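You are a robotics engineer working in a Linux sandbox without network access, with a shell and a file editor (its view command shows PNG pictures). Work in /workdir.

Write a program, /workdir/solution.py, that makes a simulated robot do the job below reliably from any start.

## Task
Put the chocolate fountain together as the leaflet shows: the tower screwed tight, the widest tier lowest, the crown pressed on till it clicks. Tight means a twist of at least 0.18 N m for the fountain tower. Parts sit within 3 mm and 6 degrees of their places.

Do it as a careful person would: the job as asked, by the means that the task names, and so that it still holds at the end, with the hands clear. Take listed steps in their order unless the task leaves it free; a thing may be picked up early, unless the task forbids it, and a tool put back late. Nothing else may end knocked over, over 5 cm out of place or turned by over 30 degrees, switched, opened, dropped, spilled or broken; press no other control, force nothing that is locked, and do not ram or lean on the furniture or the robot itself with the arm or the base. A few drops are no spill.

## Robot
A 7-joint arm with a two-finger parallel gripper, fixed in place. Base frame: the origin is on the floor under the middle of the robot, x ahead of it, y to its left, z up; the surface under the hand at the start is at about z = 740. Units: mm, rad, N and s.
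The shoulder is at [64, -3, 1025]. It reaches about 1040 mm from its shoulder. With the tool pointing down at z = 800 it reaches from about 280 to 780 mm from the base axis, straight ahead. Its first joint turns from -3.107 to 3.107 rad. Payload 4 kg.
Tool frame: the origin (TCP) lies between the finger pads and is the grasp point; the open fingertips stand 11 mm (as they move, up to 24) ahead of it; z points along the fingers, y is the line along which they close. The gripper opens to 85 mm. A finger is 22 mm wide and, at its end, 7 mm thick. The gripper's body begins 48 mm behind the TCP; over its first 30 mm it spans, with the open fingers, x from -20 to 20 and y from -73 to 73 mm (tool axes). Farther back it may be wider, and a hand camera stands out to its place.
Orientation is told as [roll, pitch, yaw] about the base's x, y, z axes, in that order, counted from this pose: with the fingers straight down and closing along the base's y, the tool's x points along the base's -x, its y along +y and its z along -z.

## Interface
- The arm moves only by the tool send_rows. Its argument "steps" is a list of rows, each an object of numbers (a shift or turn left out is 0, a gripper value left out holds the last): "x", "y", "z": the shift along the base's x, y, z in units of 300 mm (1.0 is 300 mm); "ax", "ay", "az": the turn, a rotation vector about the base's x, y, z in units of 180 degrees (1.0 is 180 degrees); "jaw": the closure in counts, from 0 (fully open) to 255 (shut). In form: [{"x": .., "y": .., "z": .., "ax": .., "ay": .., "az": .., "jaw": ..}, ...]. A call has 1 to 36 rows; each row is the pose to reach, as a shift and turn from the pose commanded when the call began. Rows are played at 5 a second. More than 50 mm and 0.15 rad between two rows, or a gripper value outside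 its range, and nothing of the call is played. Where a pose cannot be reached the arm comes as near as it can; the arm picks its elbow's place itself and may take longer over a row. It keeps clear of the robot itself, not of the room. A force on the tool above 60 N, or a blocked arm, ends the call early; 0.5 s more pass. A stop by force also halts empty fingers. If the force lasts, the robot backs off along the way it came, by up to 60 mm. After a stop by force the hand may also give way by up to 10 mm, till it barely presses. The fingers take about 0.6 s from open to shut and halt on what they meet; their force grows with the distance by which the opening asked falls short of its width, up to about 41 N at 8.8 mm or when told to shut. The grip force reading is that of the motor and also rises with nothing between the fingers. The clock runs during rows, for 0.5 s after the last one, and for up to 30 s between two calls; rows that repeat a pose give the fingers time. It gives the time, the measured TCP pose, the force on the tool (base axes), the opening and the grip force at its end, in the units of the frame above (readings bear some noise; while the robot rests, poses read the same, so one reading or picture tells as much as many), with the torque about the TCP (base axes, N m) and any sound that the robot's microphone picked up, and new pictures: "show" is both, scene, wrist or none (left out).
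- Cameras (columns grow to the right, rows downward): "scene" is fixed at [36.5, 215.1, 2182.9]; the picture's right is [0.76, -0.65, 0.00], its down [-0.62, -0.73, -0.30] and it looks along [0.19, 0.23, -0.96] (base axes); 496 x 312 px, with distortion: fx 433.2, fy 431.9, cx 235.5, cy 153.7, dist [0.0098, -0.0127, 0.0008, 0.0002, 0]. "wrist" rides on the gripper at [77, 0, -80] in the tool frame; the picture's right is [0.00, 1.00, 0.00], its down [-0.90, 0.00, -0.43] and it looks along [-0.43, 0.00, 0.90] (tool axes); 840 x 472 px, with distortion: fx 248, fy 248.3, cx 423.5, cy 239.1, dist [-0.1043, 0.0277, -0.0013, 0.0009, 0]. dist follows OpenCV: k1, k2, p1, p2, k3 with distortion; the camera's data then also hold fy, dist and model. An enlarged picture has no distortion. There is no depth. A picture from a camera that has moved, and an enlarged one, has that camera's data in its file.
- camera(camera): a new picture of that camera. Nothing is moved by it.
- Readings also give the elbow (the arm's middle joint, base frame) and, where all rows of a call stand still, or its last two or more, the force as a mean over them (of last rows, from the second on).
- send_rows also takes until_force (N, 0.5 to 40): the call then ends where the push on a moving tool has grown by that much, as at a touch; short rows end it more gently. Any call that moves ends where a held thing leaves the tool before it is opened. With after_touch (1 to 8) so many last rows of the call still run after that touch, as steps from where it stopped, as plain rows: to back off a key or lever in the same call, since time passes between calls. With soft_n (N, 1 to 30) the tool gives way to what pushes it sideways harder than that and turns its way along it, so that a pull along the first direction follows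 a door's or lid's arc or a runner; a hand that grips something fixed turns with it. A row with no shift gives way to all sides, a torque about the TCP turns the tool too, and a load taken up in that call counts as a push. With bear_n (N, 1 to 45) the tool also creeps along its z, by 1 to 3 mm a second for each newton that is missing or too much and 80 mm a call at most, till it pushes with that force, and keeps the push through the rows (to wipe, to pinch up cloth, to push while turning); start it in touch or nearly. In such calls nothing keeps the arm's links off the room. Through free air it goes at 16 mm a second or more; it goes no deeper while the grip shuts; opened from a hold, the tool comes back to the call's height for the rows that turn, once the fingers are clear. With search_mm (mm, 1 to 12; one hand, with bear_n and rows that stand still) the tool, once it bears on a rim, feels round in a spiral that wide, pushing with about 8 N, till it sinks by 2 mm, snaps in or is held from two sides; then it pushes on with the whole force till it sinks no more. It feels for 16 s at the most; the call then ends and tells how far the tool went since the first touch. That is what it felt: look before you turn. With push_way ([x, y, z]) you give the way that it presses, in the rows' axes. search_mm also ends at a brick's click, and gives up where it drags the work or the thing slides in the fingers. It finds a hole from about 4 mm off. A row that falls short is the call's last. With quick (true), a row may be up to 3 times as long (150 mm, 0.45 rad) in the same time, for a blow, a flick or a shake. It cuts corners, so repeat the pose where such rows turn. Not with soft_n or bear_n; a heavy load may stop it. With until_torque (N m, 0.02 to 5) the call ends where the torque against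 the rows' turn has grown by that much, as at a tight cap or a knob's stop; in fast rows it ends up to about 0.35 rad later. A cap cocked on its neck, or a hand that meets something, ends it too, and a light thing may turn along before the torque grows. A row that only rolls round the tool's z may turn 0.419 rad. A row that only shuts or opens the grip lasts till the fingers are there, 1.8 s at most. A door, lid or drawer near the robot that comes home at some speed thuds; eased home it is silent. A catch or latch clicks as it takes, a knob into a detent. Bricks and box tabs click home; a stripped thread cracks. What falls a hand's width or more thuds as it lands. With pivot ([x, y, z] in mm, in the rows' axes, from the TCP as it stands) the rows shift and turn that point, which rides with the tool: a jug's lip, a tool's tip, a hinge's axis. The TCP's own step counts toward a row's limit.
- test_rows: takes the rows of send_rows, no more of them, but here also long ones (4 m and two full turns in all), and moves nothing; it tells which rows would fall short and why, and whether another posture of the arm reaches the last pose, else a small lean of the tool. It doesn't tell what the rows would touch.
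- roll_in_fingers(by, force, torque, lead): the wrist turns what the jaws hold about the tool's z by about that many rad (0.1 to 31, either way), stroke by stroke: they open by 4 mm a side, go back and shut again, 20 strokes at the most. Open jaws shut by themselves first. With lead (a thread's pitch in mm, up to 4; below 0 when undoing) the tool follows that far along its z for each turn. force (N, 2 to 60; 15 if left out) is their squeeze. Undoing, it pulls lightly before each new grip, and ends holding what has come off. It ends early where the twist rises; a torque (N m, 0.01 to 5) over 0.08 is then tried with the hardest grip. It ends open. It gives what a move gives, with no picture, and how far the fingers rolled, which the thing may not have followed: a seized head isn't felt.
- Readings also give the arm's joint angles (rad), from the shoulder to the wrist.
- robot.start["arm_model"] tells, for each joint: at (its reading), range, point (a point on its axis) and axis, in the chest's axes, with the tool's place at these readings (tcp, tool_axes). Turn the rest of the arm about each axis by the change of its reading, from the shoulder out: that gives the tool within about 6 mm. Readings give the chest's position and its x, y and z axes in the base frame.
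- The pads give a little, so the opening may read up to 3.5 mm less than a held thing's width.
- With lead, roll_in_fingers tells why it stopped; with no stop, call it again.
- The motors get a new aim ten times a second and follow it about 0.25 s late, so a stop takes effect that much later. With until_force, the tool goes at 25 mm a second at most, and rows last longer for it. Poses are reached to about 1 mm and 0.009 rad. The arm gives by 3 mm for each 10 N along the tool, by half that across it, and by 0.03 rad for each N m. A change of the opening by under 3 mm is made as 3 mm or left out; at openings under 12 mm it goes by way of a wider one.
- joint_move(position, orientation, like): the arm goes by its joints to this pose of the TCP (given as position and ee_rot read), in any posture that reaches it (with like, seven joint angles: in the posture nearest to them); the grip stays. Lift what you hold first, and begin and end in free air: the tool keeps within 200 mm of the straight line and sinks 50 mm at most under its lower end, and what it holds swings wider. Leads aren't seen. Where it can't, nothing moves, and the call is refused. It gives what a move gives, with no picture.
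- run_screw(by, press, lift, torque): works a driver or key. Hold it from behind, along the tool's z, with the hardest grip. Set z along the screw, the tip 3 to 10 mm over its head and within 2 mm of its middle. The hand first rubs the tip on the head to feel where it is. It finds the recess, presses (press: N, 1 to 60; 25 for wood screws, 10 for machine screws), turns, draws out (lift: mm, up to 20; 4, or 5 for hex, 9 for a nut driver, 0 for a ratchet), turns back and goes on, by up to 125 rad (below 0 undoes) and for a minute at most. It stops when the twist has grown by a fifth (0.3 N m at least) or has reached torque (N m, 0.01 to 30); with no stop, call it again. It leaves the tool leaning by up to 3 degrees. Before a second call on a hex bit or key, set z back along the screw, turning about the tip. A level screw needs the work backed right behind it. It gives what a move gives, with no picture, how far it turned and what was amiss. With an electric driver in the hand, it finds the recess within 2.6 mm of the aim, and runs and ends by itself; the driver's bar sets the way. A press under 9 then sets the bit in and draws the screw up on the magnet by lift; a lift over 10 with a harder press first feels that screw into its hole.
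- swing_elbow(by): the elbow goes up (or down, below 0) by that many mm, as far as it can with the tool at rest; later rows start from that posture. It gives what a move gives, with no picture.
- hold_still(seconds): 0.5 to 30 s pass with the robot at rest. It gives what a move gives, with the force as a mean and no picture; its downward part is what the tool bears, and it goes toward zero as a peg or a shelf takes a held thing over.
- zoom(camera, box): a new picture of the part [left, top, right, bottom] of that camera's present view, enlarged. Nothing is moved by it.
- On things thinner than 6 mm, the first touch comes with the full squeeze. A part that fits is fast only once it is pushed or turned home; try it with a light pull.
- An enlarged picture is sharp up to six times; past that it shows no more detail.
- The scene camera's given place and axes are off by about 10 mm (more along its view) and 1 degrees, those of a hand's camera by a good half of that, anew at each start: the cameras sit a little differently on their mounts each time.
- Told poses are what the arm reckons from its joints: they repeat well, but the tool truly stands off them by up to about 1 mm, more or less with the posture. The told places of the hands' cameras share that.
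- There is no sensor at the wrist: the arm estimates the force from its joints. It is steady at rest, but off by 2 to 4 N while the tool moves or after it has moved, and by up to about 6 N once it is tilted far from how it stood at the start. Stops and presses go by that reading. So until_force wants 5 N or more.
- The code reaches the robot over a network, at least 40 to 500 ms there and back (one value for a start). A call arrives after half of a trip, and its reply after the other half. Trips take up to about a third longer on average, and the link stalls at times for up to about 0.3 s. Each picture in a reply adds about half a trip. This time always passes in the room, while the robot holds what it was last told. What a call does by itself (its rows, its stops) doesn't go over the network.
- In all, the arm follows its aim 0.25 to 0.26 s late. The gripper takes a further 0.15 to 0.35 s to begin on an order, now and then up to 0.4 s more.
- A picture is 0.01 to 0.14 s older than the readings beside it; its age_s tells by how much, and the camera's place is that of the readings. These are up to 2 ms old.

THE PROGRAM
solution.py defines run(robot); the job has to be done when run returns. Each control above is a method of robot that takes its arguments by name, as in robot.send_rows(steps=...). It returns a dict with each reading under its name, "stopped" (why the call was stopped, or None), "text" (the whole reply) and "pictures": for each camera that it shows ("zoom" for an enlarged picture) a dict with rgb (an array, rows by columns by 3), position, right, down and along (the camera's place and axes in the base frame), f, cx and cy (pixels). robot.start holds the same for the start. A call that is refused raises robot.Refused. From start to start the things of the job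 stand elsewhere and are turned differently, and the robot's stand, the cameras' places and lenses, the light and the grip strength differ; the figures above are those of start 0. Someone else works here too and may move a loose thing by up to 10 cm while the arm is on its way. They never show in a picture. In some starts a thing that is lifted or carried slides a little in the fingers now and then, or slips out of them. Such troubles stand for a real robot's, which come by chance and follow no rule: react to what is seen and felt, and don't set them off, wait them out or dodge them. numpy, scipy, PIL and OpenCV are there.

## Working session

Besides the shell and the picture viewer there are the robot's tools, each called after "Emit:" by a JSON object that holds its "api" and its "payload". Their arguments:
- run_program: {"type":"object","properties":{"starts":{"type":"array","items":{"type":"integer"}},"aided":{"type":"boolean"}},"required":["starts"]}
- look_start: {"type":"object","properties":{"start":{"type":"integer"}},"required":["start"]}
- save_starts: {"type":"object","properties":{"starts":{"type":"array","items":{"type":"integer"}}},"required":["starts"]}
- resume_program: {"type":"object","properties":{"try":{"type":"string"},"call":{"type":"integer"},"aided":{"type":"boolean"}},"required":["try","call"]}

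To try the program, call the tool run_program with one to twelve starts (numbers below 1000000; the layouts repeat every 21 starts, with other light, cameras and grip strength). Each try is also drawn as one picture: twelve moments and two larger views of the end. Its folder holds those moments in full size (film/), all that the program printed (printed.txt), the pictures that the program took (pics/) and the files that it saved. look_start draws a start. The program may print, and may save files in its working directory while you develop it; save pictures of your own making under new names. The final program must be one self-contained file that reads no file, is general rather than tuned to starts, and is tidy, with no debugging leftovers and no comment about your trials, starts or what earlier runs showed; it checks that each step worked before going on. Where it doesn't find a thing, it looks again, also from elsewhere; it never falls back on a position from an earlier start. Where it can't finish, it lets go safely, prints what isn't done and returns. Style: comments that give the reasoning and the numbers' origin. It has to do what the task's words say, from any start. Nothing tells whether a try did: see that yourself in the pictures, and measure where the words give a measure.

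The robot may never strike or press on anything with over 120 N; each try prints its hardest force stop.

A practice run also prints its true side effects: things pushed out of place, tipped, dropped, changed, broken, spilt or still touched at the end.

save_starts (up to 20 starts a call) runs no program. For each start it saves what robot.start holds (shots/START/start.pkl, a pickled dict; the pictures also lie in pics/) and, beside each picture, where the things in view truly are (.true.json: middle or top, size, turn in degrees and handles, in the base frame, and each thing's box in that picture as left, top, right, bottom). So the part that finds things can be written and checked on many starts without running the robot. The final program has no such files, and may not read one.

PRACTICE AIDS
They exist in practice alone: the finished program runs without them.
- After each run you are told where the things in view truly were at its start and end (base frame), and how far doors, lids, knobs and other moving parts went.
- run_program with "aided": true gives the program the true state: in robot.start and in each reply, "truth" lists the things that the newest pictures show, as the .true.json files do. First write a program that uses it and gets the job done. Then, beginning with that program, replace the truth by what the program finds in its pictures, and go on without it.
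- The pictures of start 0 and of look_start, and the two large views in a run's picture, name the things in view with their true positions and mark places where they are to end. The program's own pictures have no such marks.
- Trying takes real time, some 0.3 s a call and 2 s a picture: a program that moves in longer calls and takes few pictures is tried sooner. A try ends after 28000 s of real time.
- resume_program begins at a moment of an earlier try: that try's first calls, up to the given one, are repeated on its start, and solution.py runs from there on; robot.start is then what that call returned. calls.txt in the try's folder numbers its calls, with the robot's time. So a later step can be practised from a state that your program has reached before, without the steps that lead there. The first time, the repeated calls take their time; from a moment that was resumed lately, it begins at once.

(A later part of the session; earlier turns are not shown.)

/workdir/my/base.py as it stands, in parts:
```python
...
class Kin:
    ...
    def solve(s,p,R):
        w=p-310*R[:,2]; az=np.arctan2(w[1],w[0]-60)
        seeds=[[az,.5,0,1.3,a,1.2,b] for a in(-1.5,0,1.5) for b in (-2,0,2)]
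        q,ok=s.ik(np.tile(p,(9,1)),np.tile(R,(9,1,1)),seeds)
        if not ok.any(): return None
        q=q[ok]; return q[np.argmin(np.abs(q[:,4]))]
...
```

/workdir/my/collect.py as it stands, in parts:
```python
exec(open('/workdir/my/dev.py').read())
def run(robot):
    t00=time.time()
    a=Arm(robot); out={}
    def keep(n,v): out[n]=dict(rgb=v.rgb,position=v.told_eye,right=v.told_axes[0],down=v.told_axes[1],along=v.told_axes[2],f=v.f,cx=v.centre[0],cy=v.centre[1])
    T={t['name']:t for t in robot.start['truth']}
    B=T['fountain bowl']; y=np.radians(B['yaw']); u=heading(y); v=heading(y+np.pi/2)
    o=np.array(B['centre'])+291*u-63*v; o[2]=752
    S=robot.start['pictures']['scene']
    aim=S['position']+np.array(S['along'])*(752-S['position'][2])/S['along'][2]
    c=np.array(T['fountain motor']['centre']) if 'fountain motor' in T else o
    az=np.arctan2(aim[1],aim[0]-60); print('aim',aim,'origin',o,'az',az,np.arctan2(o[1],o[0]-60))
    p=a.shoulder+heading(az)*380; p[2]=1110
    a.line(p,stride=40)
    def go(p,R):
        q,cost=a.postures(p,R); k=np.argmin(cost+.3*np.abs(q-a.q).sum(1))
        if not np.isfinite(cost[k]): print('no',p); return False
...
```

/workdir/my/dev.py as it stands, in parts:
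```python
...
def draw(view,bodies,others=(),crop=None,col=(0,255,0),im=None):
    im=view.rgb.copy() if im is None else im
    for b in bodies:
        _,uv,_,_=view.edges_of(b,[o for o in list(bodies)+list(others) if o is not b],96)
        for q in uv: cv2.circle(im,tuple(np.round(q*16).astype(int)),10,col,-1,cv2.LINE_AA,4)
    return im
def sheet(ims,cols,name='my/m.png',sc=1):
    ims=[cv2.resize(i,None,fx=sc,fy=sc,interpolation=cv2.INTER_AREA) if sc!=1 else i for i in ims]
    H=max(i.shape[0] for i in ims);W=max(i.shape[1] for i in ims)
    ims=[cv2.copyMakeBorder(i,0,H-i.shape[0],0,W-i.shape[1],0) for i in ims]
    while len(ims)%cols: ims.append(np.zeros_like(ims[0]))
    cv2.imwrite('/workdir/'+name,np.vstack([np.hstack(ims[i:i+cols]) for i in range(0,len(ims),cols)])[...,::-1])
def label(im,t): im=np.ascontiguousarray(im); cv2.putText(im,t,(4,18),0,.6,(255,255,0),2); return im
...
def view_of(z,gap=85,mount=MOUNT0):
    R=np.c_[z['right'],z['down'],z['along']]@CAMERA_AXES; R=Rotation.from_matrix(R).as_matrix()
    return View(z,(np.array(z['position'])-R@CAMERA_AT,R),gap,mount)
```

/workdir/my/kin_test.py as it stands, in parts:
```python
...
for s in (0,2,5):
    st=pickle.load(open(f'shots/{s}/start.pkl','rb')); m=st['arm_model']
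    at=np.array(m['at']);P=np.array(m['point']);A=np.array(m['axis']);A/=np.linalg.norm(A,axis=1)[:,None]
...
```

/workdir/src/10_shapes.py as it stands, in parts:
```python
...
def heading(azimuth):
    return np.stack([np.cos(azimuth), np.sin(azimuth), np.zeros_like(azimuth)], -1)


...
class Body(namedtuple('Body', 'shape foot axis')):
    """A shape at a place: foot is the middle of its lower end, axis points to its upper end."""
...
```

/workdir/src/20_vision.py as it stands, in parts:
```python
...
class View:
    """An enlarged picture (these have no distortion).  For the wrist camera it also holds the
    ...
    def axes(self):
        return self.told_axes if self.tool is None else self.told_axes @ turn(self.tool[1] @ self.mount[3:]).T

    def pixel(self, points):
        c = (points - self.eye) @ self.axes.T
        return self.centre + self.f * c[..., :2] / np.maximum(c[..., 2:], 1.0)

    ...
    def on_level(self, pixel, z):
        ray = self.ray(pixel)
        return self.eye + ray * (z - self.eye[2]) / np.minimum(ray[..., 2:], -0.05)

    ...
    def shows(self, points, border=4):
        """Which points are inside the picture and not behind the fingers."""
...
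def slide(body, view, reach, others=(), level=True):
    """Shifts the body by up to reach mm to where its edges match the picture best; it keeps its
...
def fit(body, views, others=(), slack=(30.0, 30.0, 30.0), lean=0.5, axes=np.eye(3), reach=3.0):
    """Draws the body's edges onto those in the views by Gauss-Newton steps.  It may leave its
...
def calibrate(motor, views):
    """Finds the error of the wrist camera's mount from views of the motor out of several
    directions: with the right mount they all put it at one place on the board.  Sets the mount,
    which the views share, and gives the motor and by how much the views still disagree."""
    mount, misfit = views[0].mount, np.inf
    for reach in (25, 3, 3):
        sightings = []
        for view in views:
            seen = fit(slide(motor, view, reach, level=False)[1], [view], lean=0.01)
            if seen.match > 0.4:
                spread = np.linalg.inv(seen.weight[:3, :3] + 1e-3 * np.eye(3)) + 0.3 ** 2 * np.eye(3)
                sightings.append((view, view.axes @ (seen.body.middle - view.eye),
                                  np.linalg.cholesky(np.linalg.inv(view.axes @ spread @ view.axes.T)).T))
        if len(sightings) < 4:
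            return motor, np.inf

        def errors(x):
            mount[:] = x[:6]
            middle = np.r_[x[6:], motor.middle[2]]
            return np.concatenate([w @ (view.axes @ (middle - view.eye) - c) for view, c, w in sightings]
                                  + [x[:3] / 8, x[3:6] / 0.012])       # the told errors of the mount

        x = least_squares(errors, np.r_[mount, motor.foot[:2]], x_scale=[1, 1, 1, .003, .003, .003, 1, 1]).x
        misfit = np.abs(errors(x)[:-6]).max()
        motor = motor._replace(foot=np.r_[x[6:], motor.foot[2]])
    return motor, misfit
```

View /workdir/my/m.png

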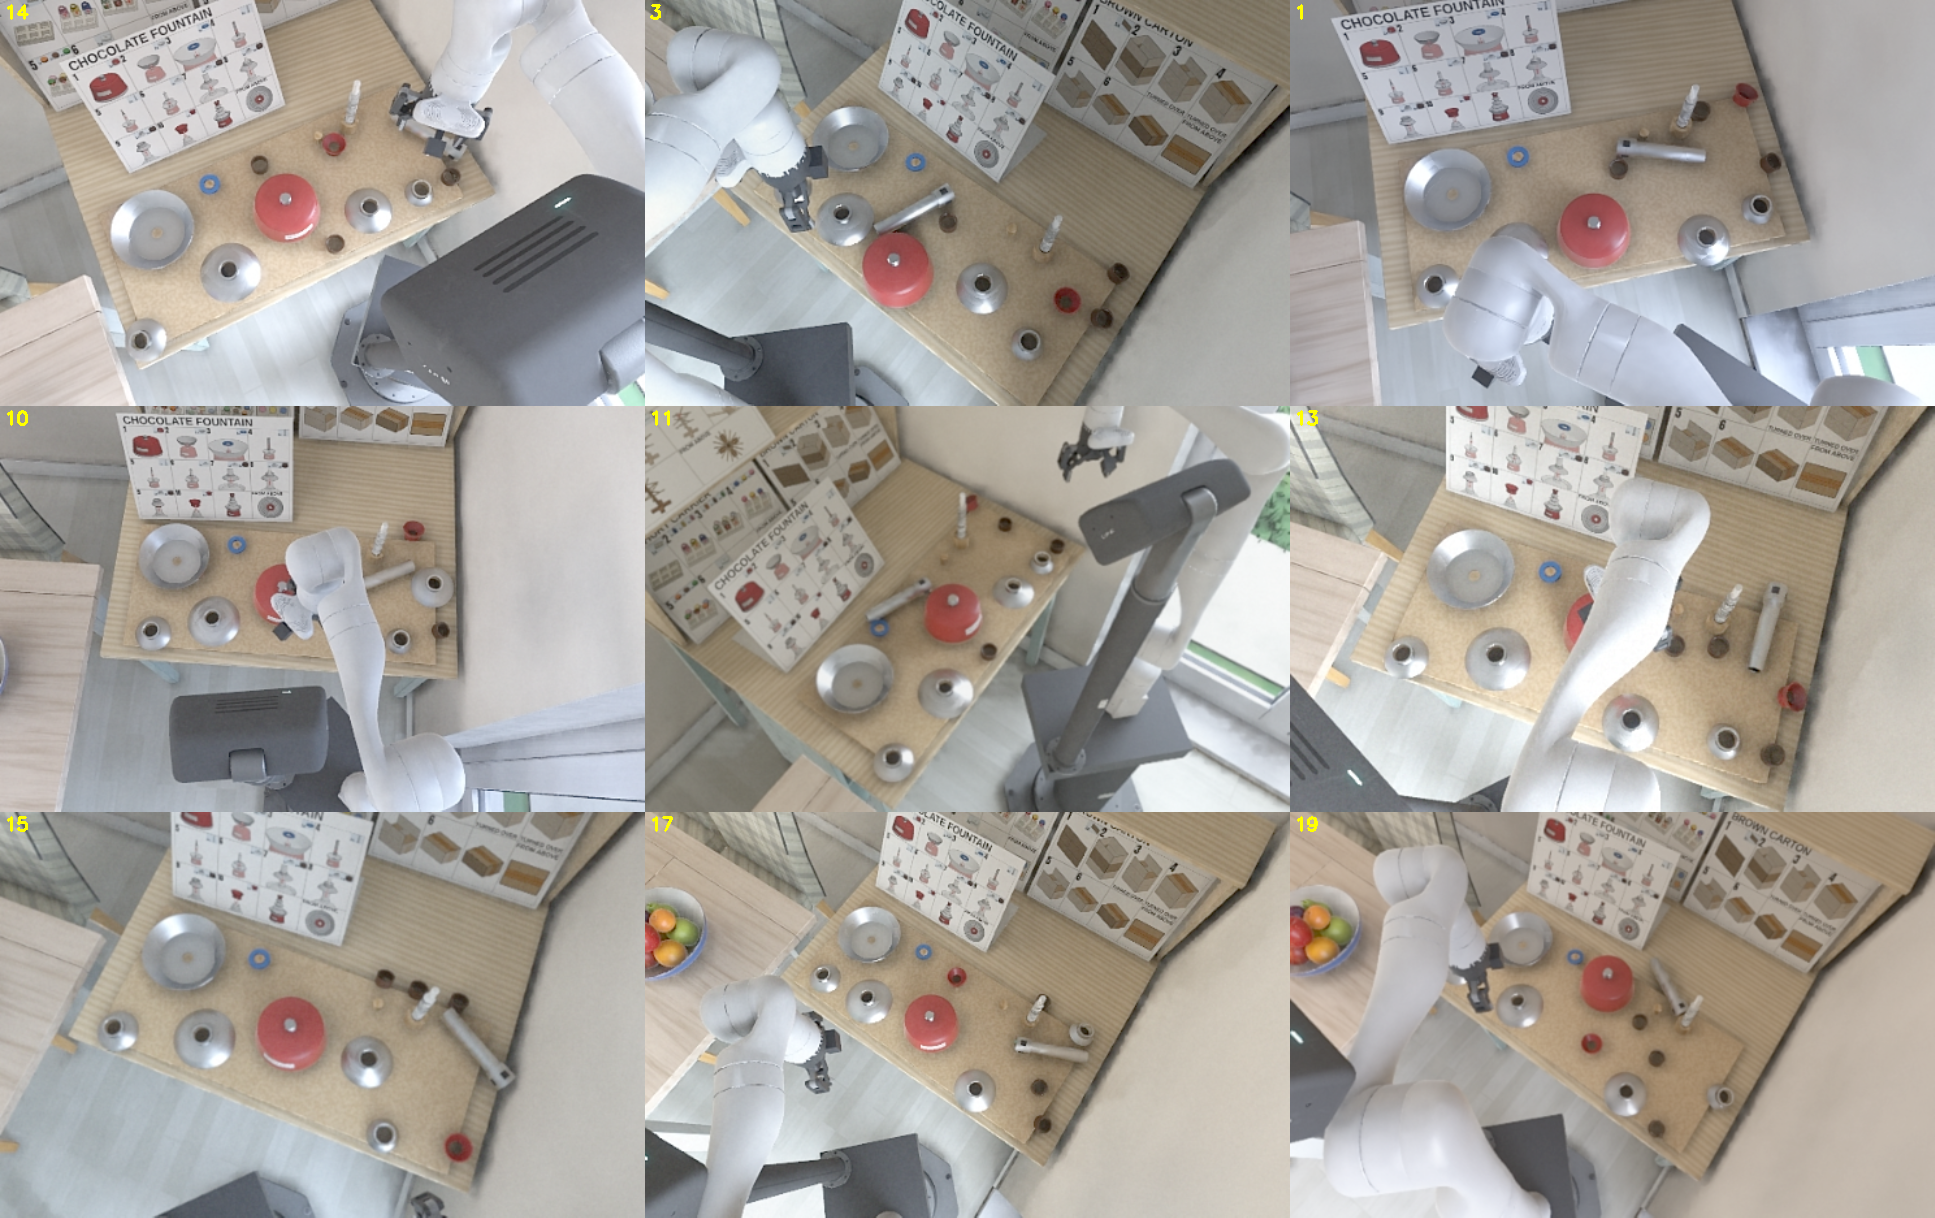

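```bash
cd /workdir && cat > my/t3.py <<'E'
exec(open('/workdir/my/dev.py').read())
L=(14,3,1,10,11,13,15,17,19)
V={s:View(pickle.load(open(f'shots/{s}/start.pkl','rb'))['pictures']['scene']) for s in L}
def px(s,x,y): i=L.index(s); return np.array([x-645*(i%3),y-406*(i//3)])/1.3
def tri(obs):
    A=np.zeros((3,3));b=np.zeros(3);rs=[]
    for s,x,y in obs:
        r=V[s].ray(px(s,x,y)); M=np.eye(3)-np.outer(r,r); A+=M;b+=M@V[s].eye; rs.append((M,V[s].eye))
    p=np.linalg.solve(A,b); return p.round(),[round(np.linalg.norm(M@(p-e))) for M,e in rs]
print('mast base',tri([(11,1065,762),(3,738,355),(17,835,1170),(14,372,352)]))
print('LED',tri([(14,563,202),(10,287,691),(13,1356,776),(19,1297,1036)]))
print('hinge',tri([(11,1197,500),(10,250,760),(14,622,352)]))
print('logo',tri([(11,1108,535),(14,436,372)]))
for z in (1560,1620): print(z,[V[10].on_level(px(10,*c),z).round() for c in((170,695),(327,688),(325,775),(175,780))])
E
python my/t3.py
```

```text
mast base (array([-60., 175., 698.]), [13, 5, 11, 19])
LED (array([  31.,  185., 1524.]), [15, 22, 30, 9])
hinge (array([ -53.,  167., 1562.]), [8, 8, 1])
logo (array([ -95.,  269., 1566.]), [8, 8])
1560 [array([ -70.,  282., 1560.]), array([  63.,  176., 1560.]), array([   1.,  110., 1560.]), array([-119.,  208., 1560.])]
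1620 [array([ -65.,  266., 1620.]), array([  55.,  171., 1620.]), array([  -0.,  111., 1620.]), array([-109.,  199., 1620.])]
```

```bash
cd /workdir && cat > my/data.py <<'E'
exec(open('/workdir/my/dev.py').read())
STARTS=(0,3,5,6,7,8,9,10,12,14,16,18)
def load(s,cal=True):
    D=pickle.load(open(f'/workdir/runs/014_start{s}/views.pkl','rb')); mount=np.zeros(6)
    V={k:view_of(D[k],85,mount) for k in D if k.startswith(('over','survey','cal'))}
    if cal:
        c=[t for t in D['truth'] if t['name']=='fountain motor'][0]['centre']
        D['motor'],D['misfit']=calibrate(Body(MOTOR,np.array([c[0]+5,c[1]-6,752.]),UP),[V[k] for k in V if k.startswith('cal')])
    return D,V
E
cat > my/t3.py <<'E'
exec(open('/workdir/my/data.py').read())
ims=[]
for s in STARTS:
    D,V=load(s); c=[t for t in D['truth'] if t['name']=='fountain motor'][0]['centre']
    print(s,len(V),'misfit %.2f'%D['misfit'],(D['motor'].foot-c)[:2],V['over'].mount[:3],np.degrees(V['over'].mount[3:]))
    if s in (3,8,9,14): ims+=[label(V[k].rgb.copy(),f'{s} {k}') for k in ('over','survey1','survey0')]
sheet(ims,3,sc=.75)
E
python my/t3.py
```

```text
0 8 misfit inf [ 5. -6.] [0. 0. 0.] [0. 0. 0.]
3 7 misfit inf [ 5. -6.] [0. 0. 0.] [0. 0. 0.]
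5 7 misfit 1.14 [-0.3   0.25] [-4.84  0.12 -0.72] [ 0.2   0.02 -0.23]
6 8 misfit 3.47 [-0.16 -0.47] [-1.16  4.75 -2.15] [-0.02  0.02  0.36]
7 7 misfit inf [ 5. -6.] [0. 0. 0.] [0. 0. 0.]
8 8 misfit 1.87 [ 1.18 -0.81] [-0.82 -1.8  -5.34] [-0.76 -0.67 -0.23]
9 8 misfit inf [ 5. -6.] [0. 0. 0.] [0. 0. 0.]
10 8 misfit inf [ 5. -6.] [0. 0. 0.] [0. 0. 0.]
12 8 misfit 0.90 [-0.21  0.09] [-0.2   0.32  7.49] [-0.28  0.48  0.22]
14 8 misfit 1.14 [ 1.23 -0.16] [-1.44  2.18  0.44] [-0.14  0.38 -0.1 ]
16 8 misfit 1.34 [-0.43 -0.52] [ 0.37 -1.96  0.72] [ 0.43 -0.37  0.14]
18 8 misfit 2.31 [ 0.43 -0.62] [-0.11 -0.58 -2.55] [-0.79  0.56  0.65]
```

View /workdir/my/m.png

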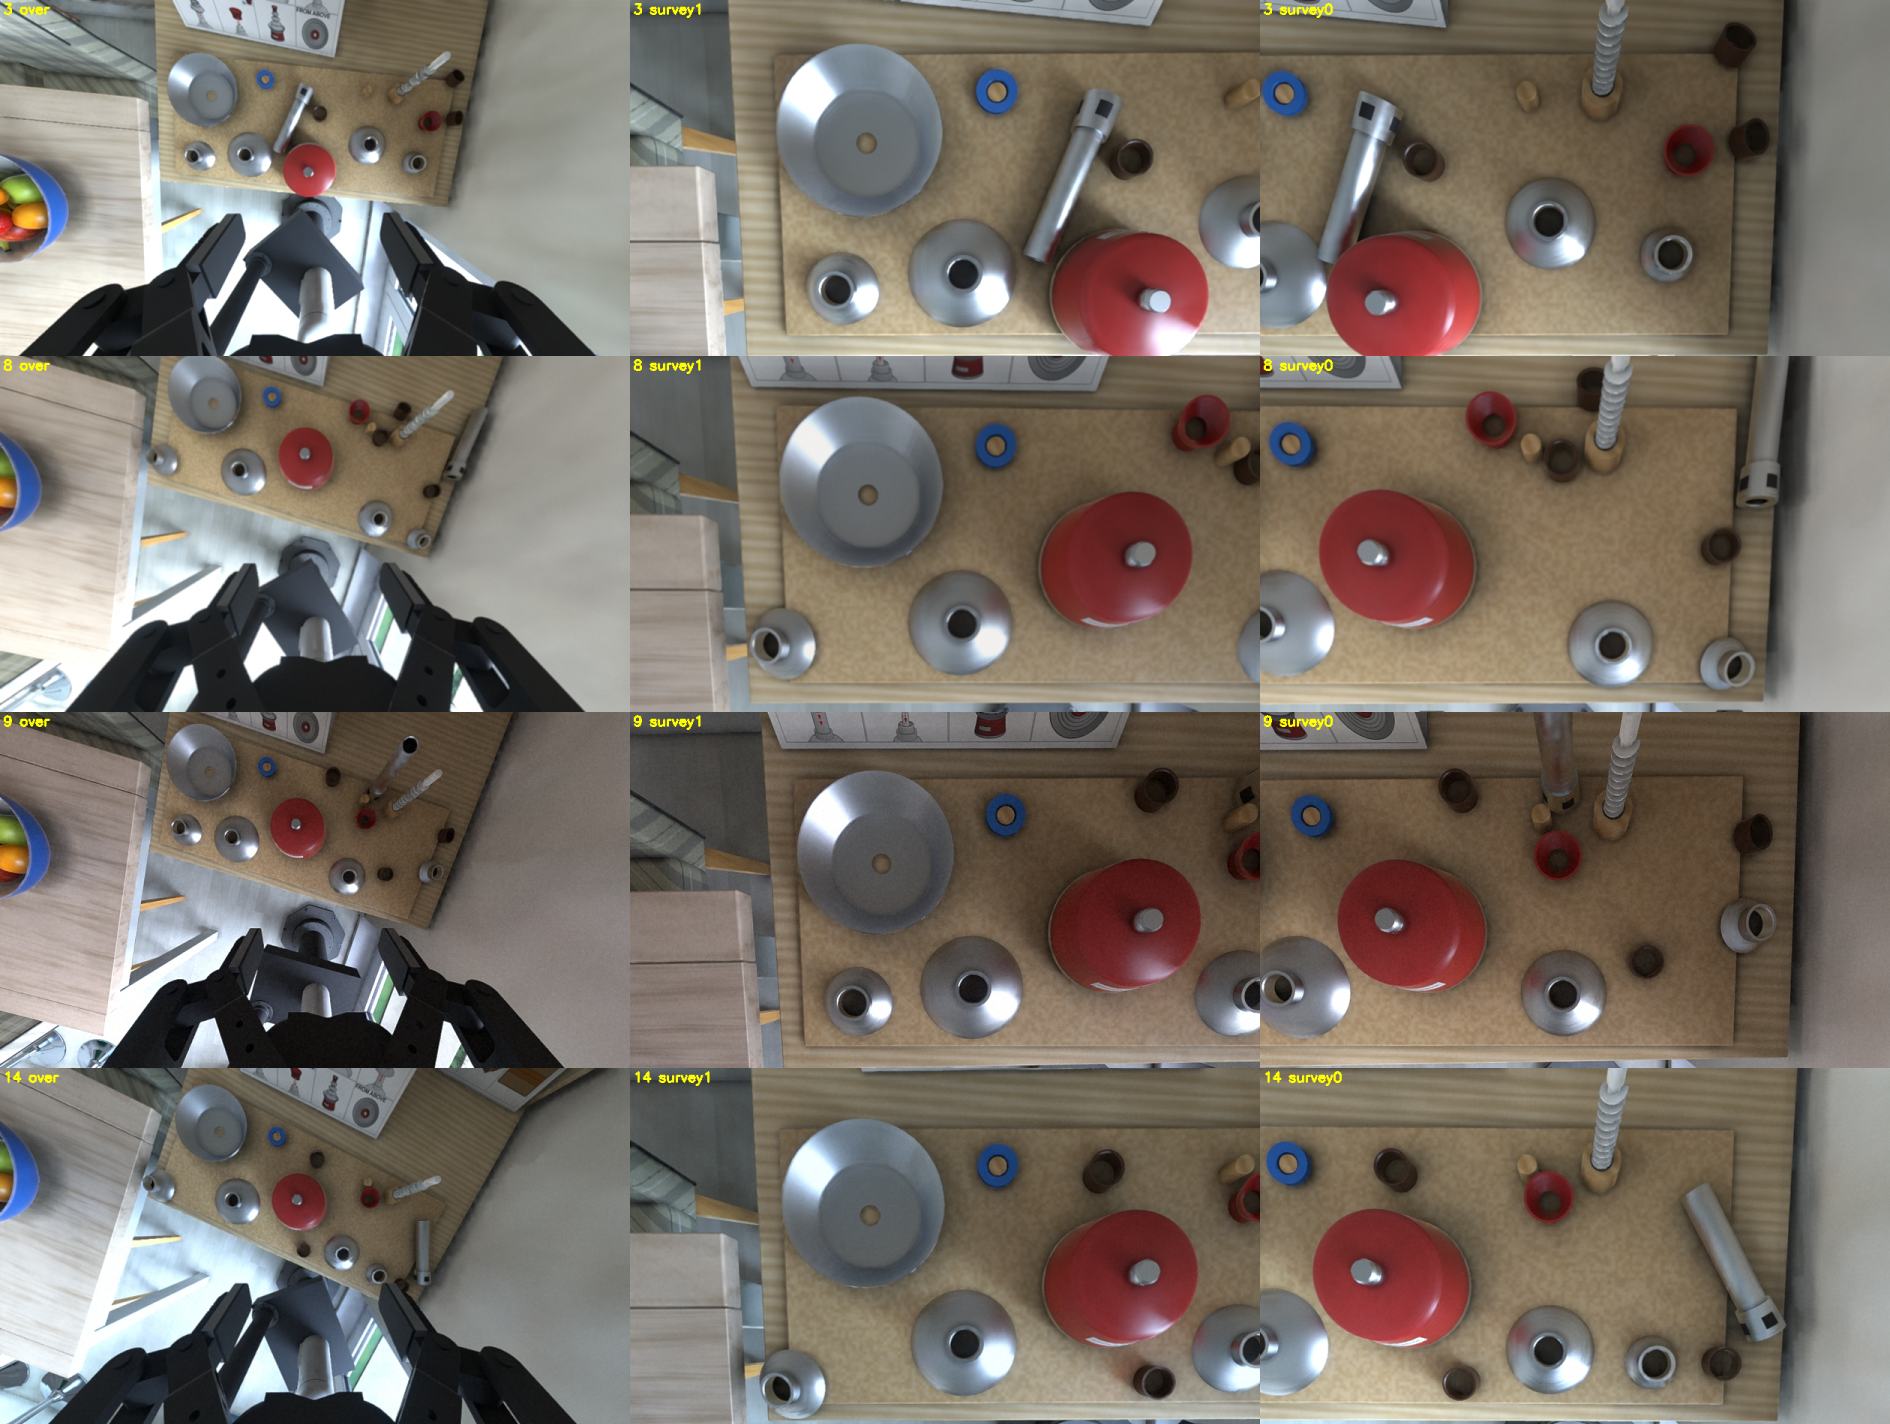

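```bash
cd /workdir && cat > my/t3.py <<'E'
exec(open('/workdir/my/data.py').read())
ims=[]
for s in (0,3,9):
    D,V=load(s,False); c=[t for t in D['truth'] if t['name']=='fountain motor'][0]['centre']
    M=Body(MOTOR,np.array([c[0]+5,c[1]-6,752.]),UP)
    for k in range(5):
        if 'cal%d'%k not in V: ims.append(np.zeros((472,840,3),np.uint8)); continue
        v=V['cal%d'%k]; m,b=slide(M,v,25,level=False); f=fit(b,[v],lean=.01)
        ims.append(label(draw(v,[f.body],im=draw(v,[b],col=(0,0,255))),'%d %.2f %.2f'%(s,m,f.match))[:,100:740])
sheet(ims,5,sc=.6)
E
python my/t3.py
```

```text
(no output)
```

View /workdir/my/m.png

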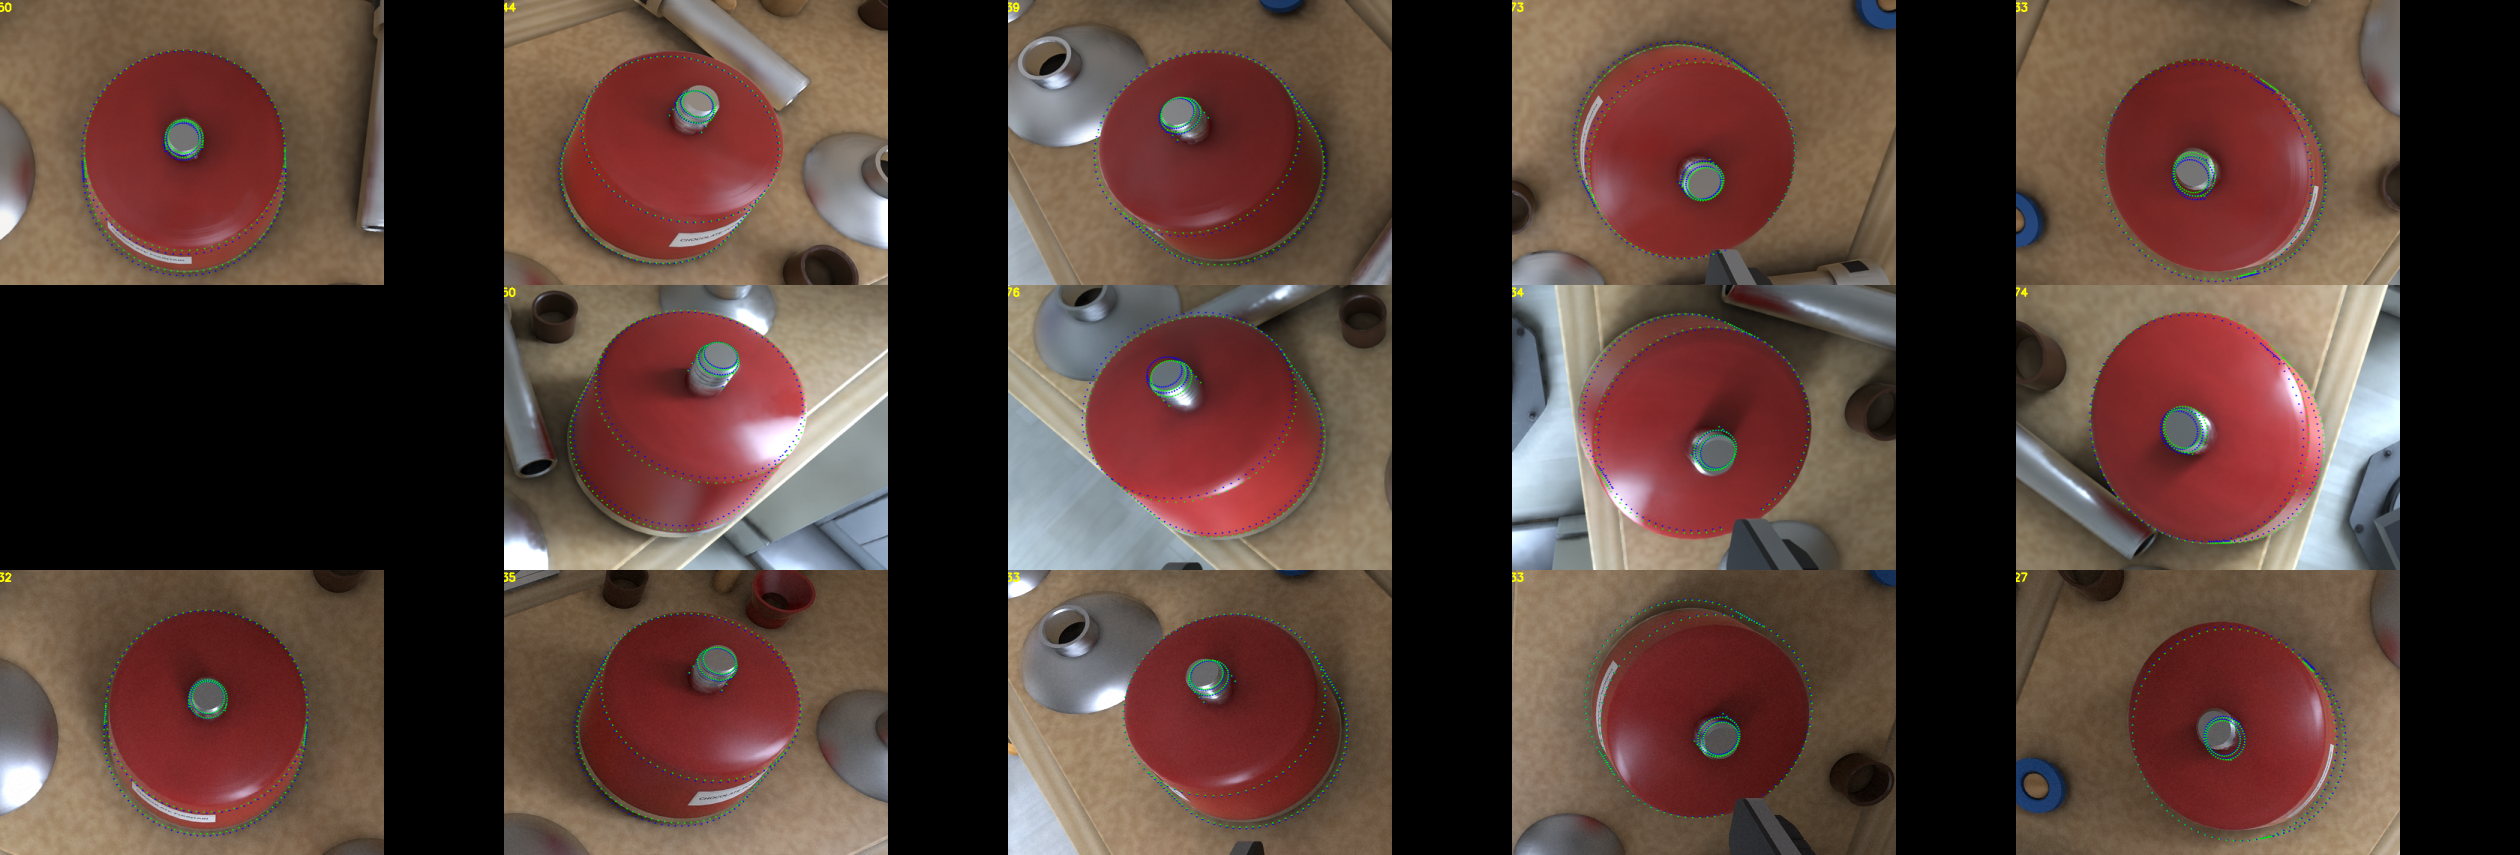

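```bash
cd /workdir && python - <<'E'
s=open('src/20_vision.py').read()
s=s.replace("""    for reach in (25, 3, 3):
        sightings = []
        for view in views:
            seen = fit(slide(motor, view, reach, level=False)[1], [view], lean=0.01)
            if seen.match > 0.4:""","""    for reach in (25, 8, 2):
        sightings = []
        for view in views:
            tries = [slide(motor._replace(foot=motor.foot + d * view.axes[2]), view, reach, level=False)
                     for d in np.linspace(-reach, reach, 9)]
            seen = fit(max(tries, key=lambda t: t[0])[1], [view], lean=0.01)
            if seen.match > 0.5:""")
s=s.replace("""        if len(sightings) < 4:
            return motor, np.inf
""","""        if len(sightings) < (2 if reach > 2 else 4):
            return motor, np.inf
""")
open('src/20_vision.py','w').write(s)
E
cat > my/t3.py <<'E'
exec(open('/workdir/my/data.py').read())
import matplotlib; matplotlib.use('Agg')
E
python -c "import matplotlib" ; cat > my/t3.py <<'E'
exec(open('/workdir/my/data.py').read())
ims=[]
for s in STARTS:
    t=time.time();D,V=load(s); c=[t for t in D['truth'] if t['name']=='fountain motor'][0]['centre']
    print(s,len(V),'misfit %.2f'%D['misfit'],(D['motor'].foot-c)[:2],V['over'].mount[:3],np.degrees(V['over'].mount[3:]),np.array([fit(D['motor'],[V[k]]).match for k in V]))
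    if s in (0,3,8,9,14,16):
        v=V['survey0']; L=cv2.GaussianBlur(v.log,(0,0),1); o,y=D['board']
        g=o+np.array([[a,b] for a in np.arange(-380,380,10) for b in np.arange(-150,150,10)])@np.array([heading(y),heading(y+np.pi/2)])
        uv=v.pixel(g[v.shows(g)]).astype(int); ref=np.median(L[uv[:,1],uv[:,0]],0); d=L-ref
        rg,bg,l=d[...,0]-d[...,1],d[...,2]-(d[...,0]+d[...,1])/2,d.mean(2)
        f=lambda x,k:cv2.applyColorMap(np.clip(128+x*128/k,0,255).astype(np.uint8),cv2.COLORMAP_JET)[...,::-1]
        ims+=[v.rgb,f(rg,.3),f(bg,.5),f(l,1.2)]
sheet(ims,4,sc=.55)
E
python my/t3.py
```

```text
0 8 misfit 1.28 [0.3  0.56] [ 8.32  5.04 -6.18] [-0.03  0.28  0.09] [0.78 0.8  0.76 0.85 0.75 0.78 0.77 0.82]
3 7 misfit 2.59 [ 0.29 -0.21] [-4.68  5.03  6.71] [ 0.13 -0.11  0.61] [0.75 0.76 0.72 0.74 0.76 0.8  0.75]
5 7 misfit 1.14 [-0.3   0.25] [-4.85  0.11 -0.72] [ 0.2   0.03 -0.23] [0.8  0.68 0.71 0.7  0.75 0.72 0.74]
6 8 misfit 3.47 [-0.16 -0.47] [-1.16  4.76 -2.16] [-0.01  0.02  0.36] [0.79 0.84 0.79 0.85 0.77 0.81 0.78 0.84]
7 7 misfit 0.50 [ 1.06 -1.34] [  5.88   4.73 -12.22] [-0.05 -0.28 -0.1 ] [0.76 0.77 0.69 0.7  0.77 0.75 0.79]
8 8 misfit 1.87 [ 1.18 -0.81] [-0.82 -1.8  -5.34] [-0.76 -0.67 -0.23] [0.74 0.78 0.71 0.79 0.74 0.77 0.75 0.83]
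9 8 misfit 1.00 [ 1.04 -0.61] [  5.55  -3.93 -13.69] [0.56 0.01 0.49] [0.82 0.83 0.75 0.82 0.8  0.8  0.82 0.85]
10 8 misfit 1.62 [-0.43  0.45] [ 5.2   3.19 -8.47] [-0.13 -0.68 -0.18] [0.84 0.77 0.76 0.81 0.7  0.82 0.8  0.81]
12 8 misfit 0.89 [-0.21  0.09] [-0.2   0.32  7.49] [-0.28  0.48  0.22] [0.88 0.8  0.77 0.8  0.76 0.82 0.8  0.81]
14 8 misfit 1.16 [ 1.23 -0.16] [-1.44  2.16  0.44] [-0.14  0.38 -0.1 ] [0.84 0.8  0.74 0.81 0.73 0.78 0.77 0.8 ]
16 8 misfit 1.34 [-0.43 -0.52] [ 0.37 -1.96  0.72] [ 0.43 -0.37  0.14] [0.78 0.78 0.76 0.82 0.71 0.81 0.78 0.8 ]
18 8 misfit 2.32 [ 0.43 -0.62] [-0.12 -0.58 -2.55] [-0.79  0.56  0.65] [0.75 0.8  0.74 0.81 0.74 0.79 0.81 0.81]Traceback (most recent call last):
  File "<string>", line 1, in <module>
    import matplotlib
ModuleNotFoundError: No module named 'matplotlib'
```

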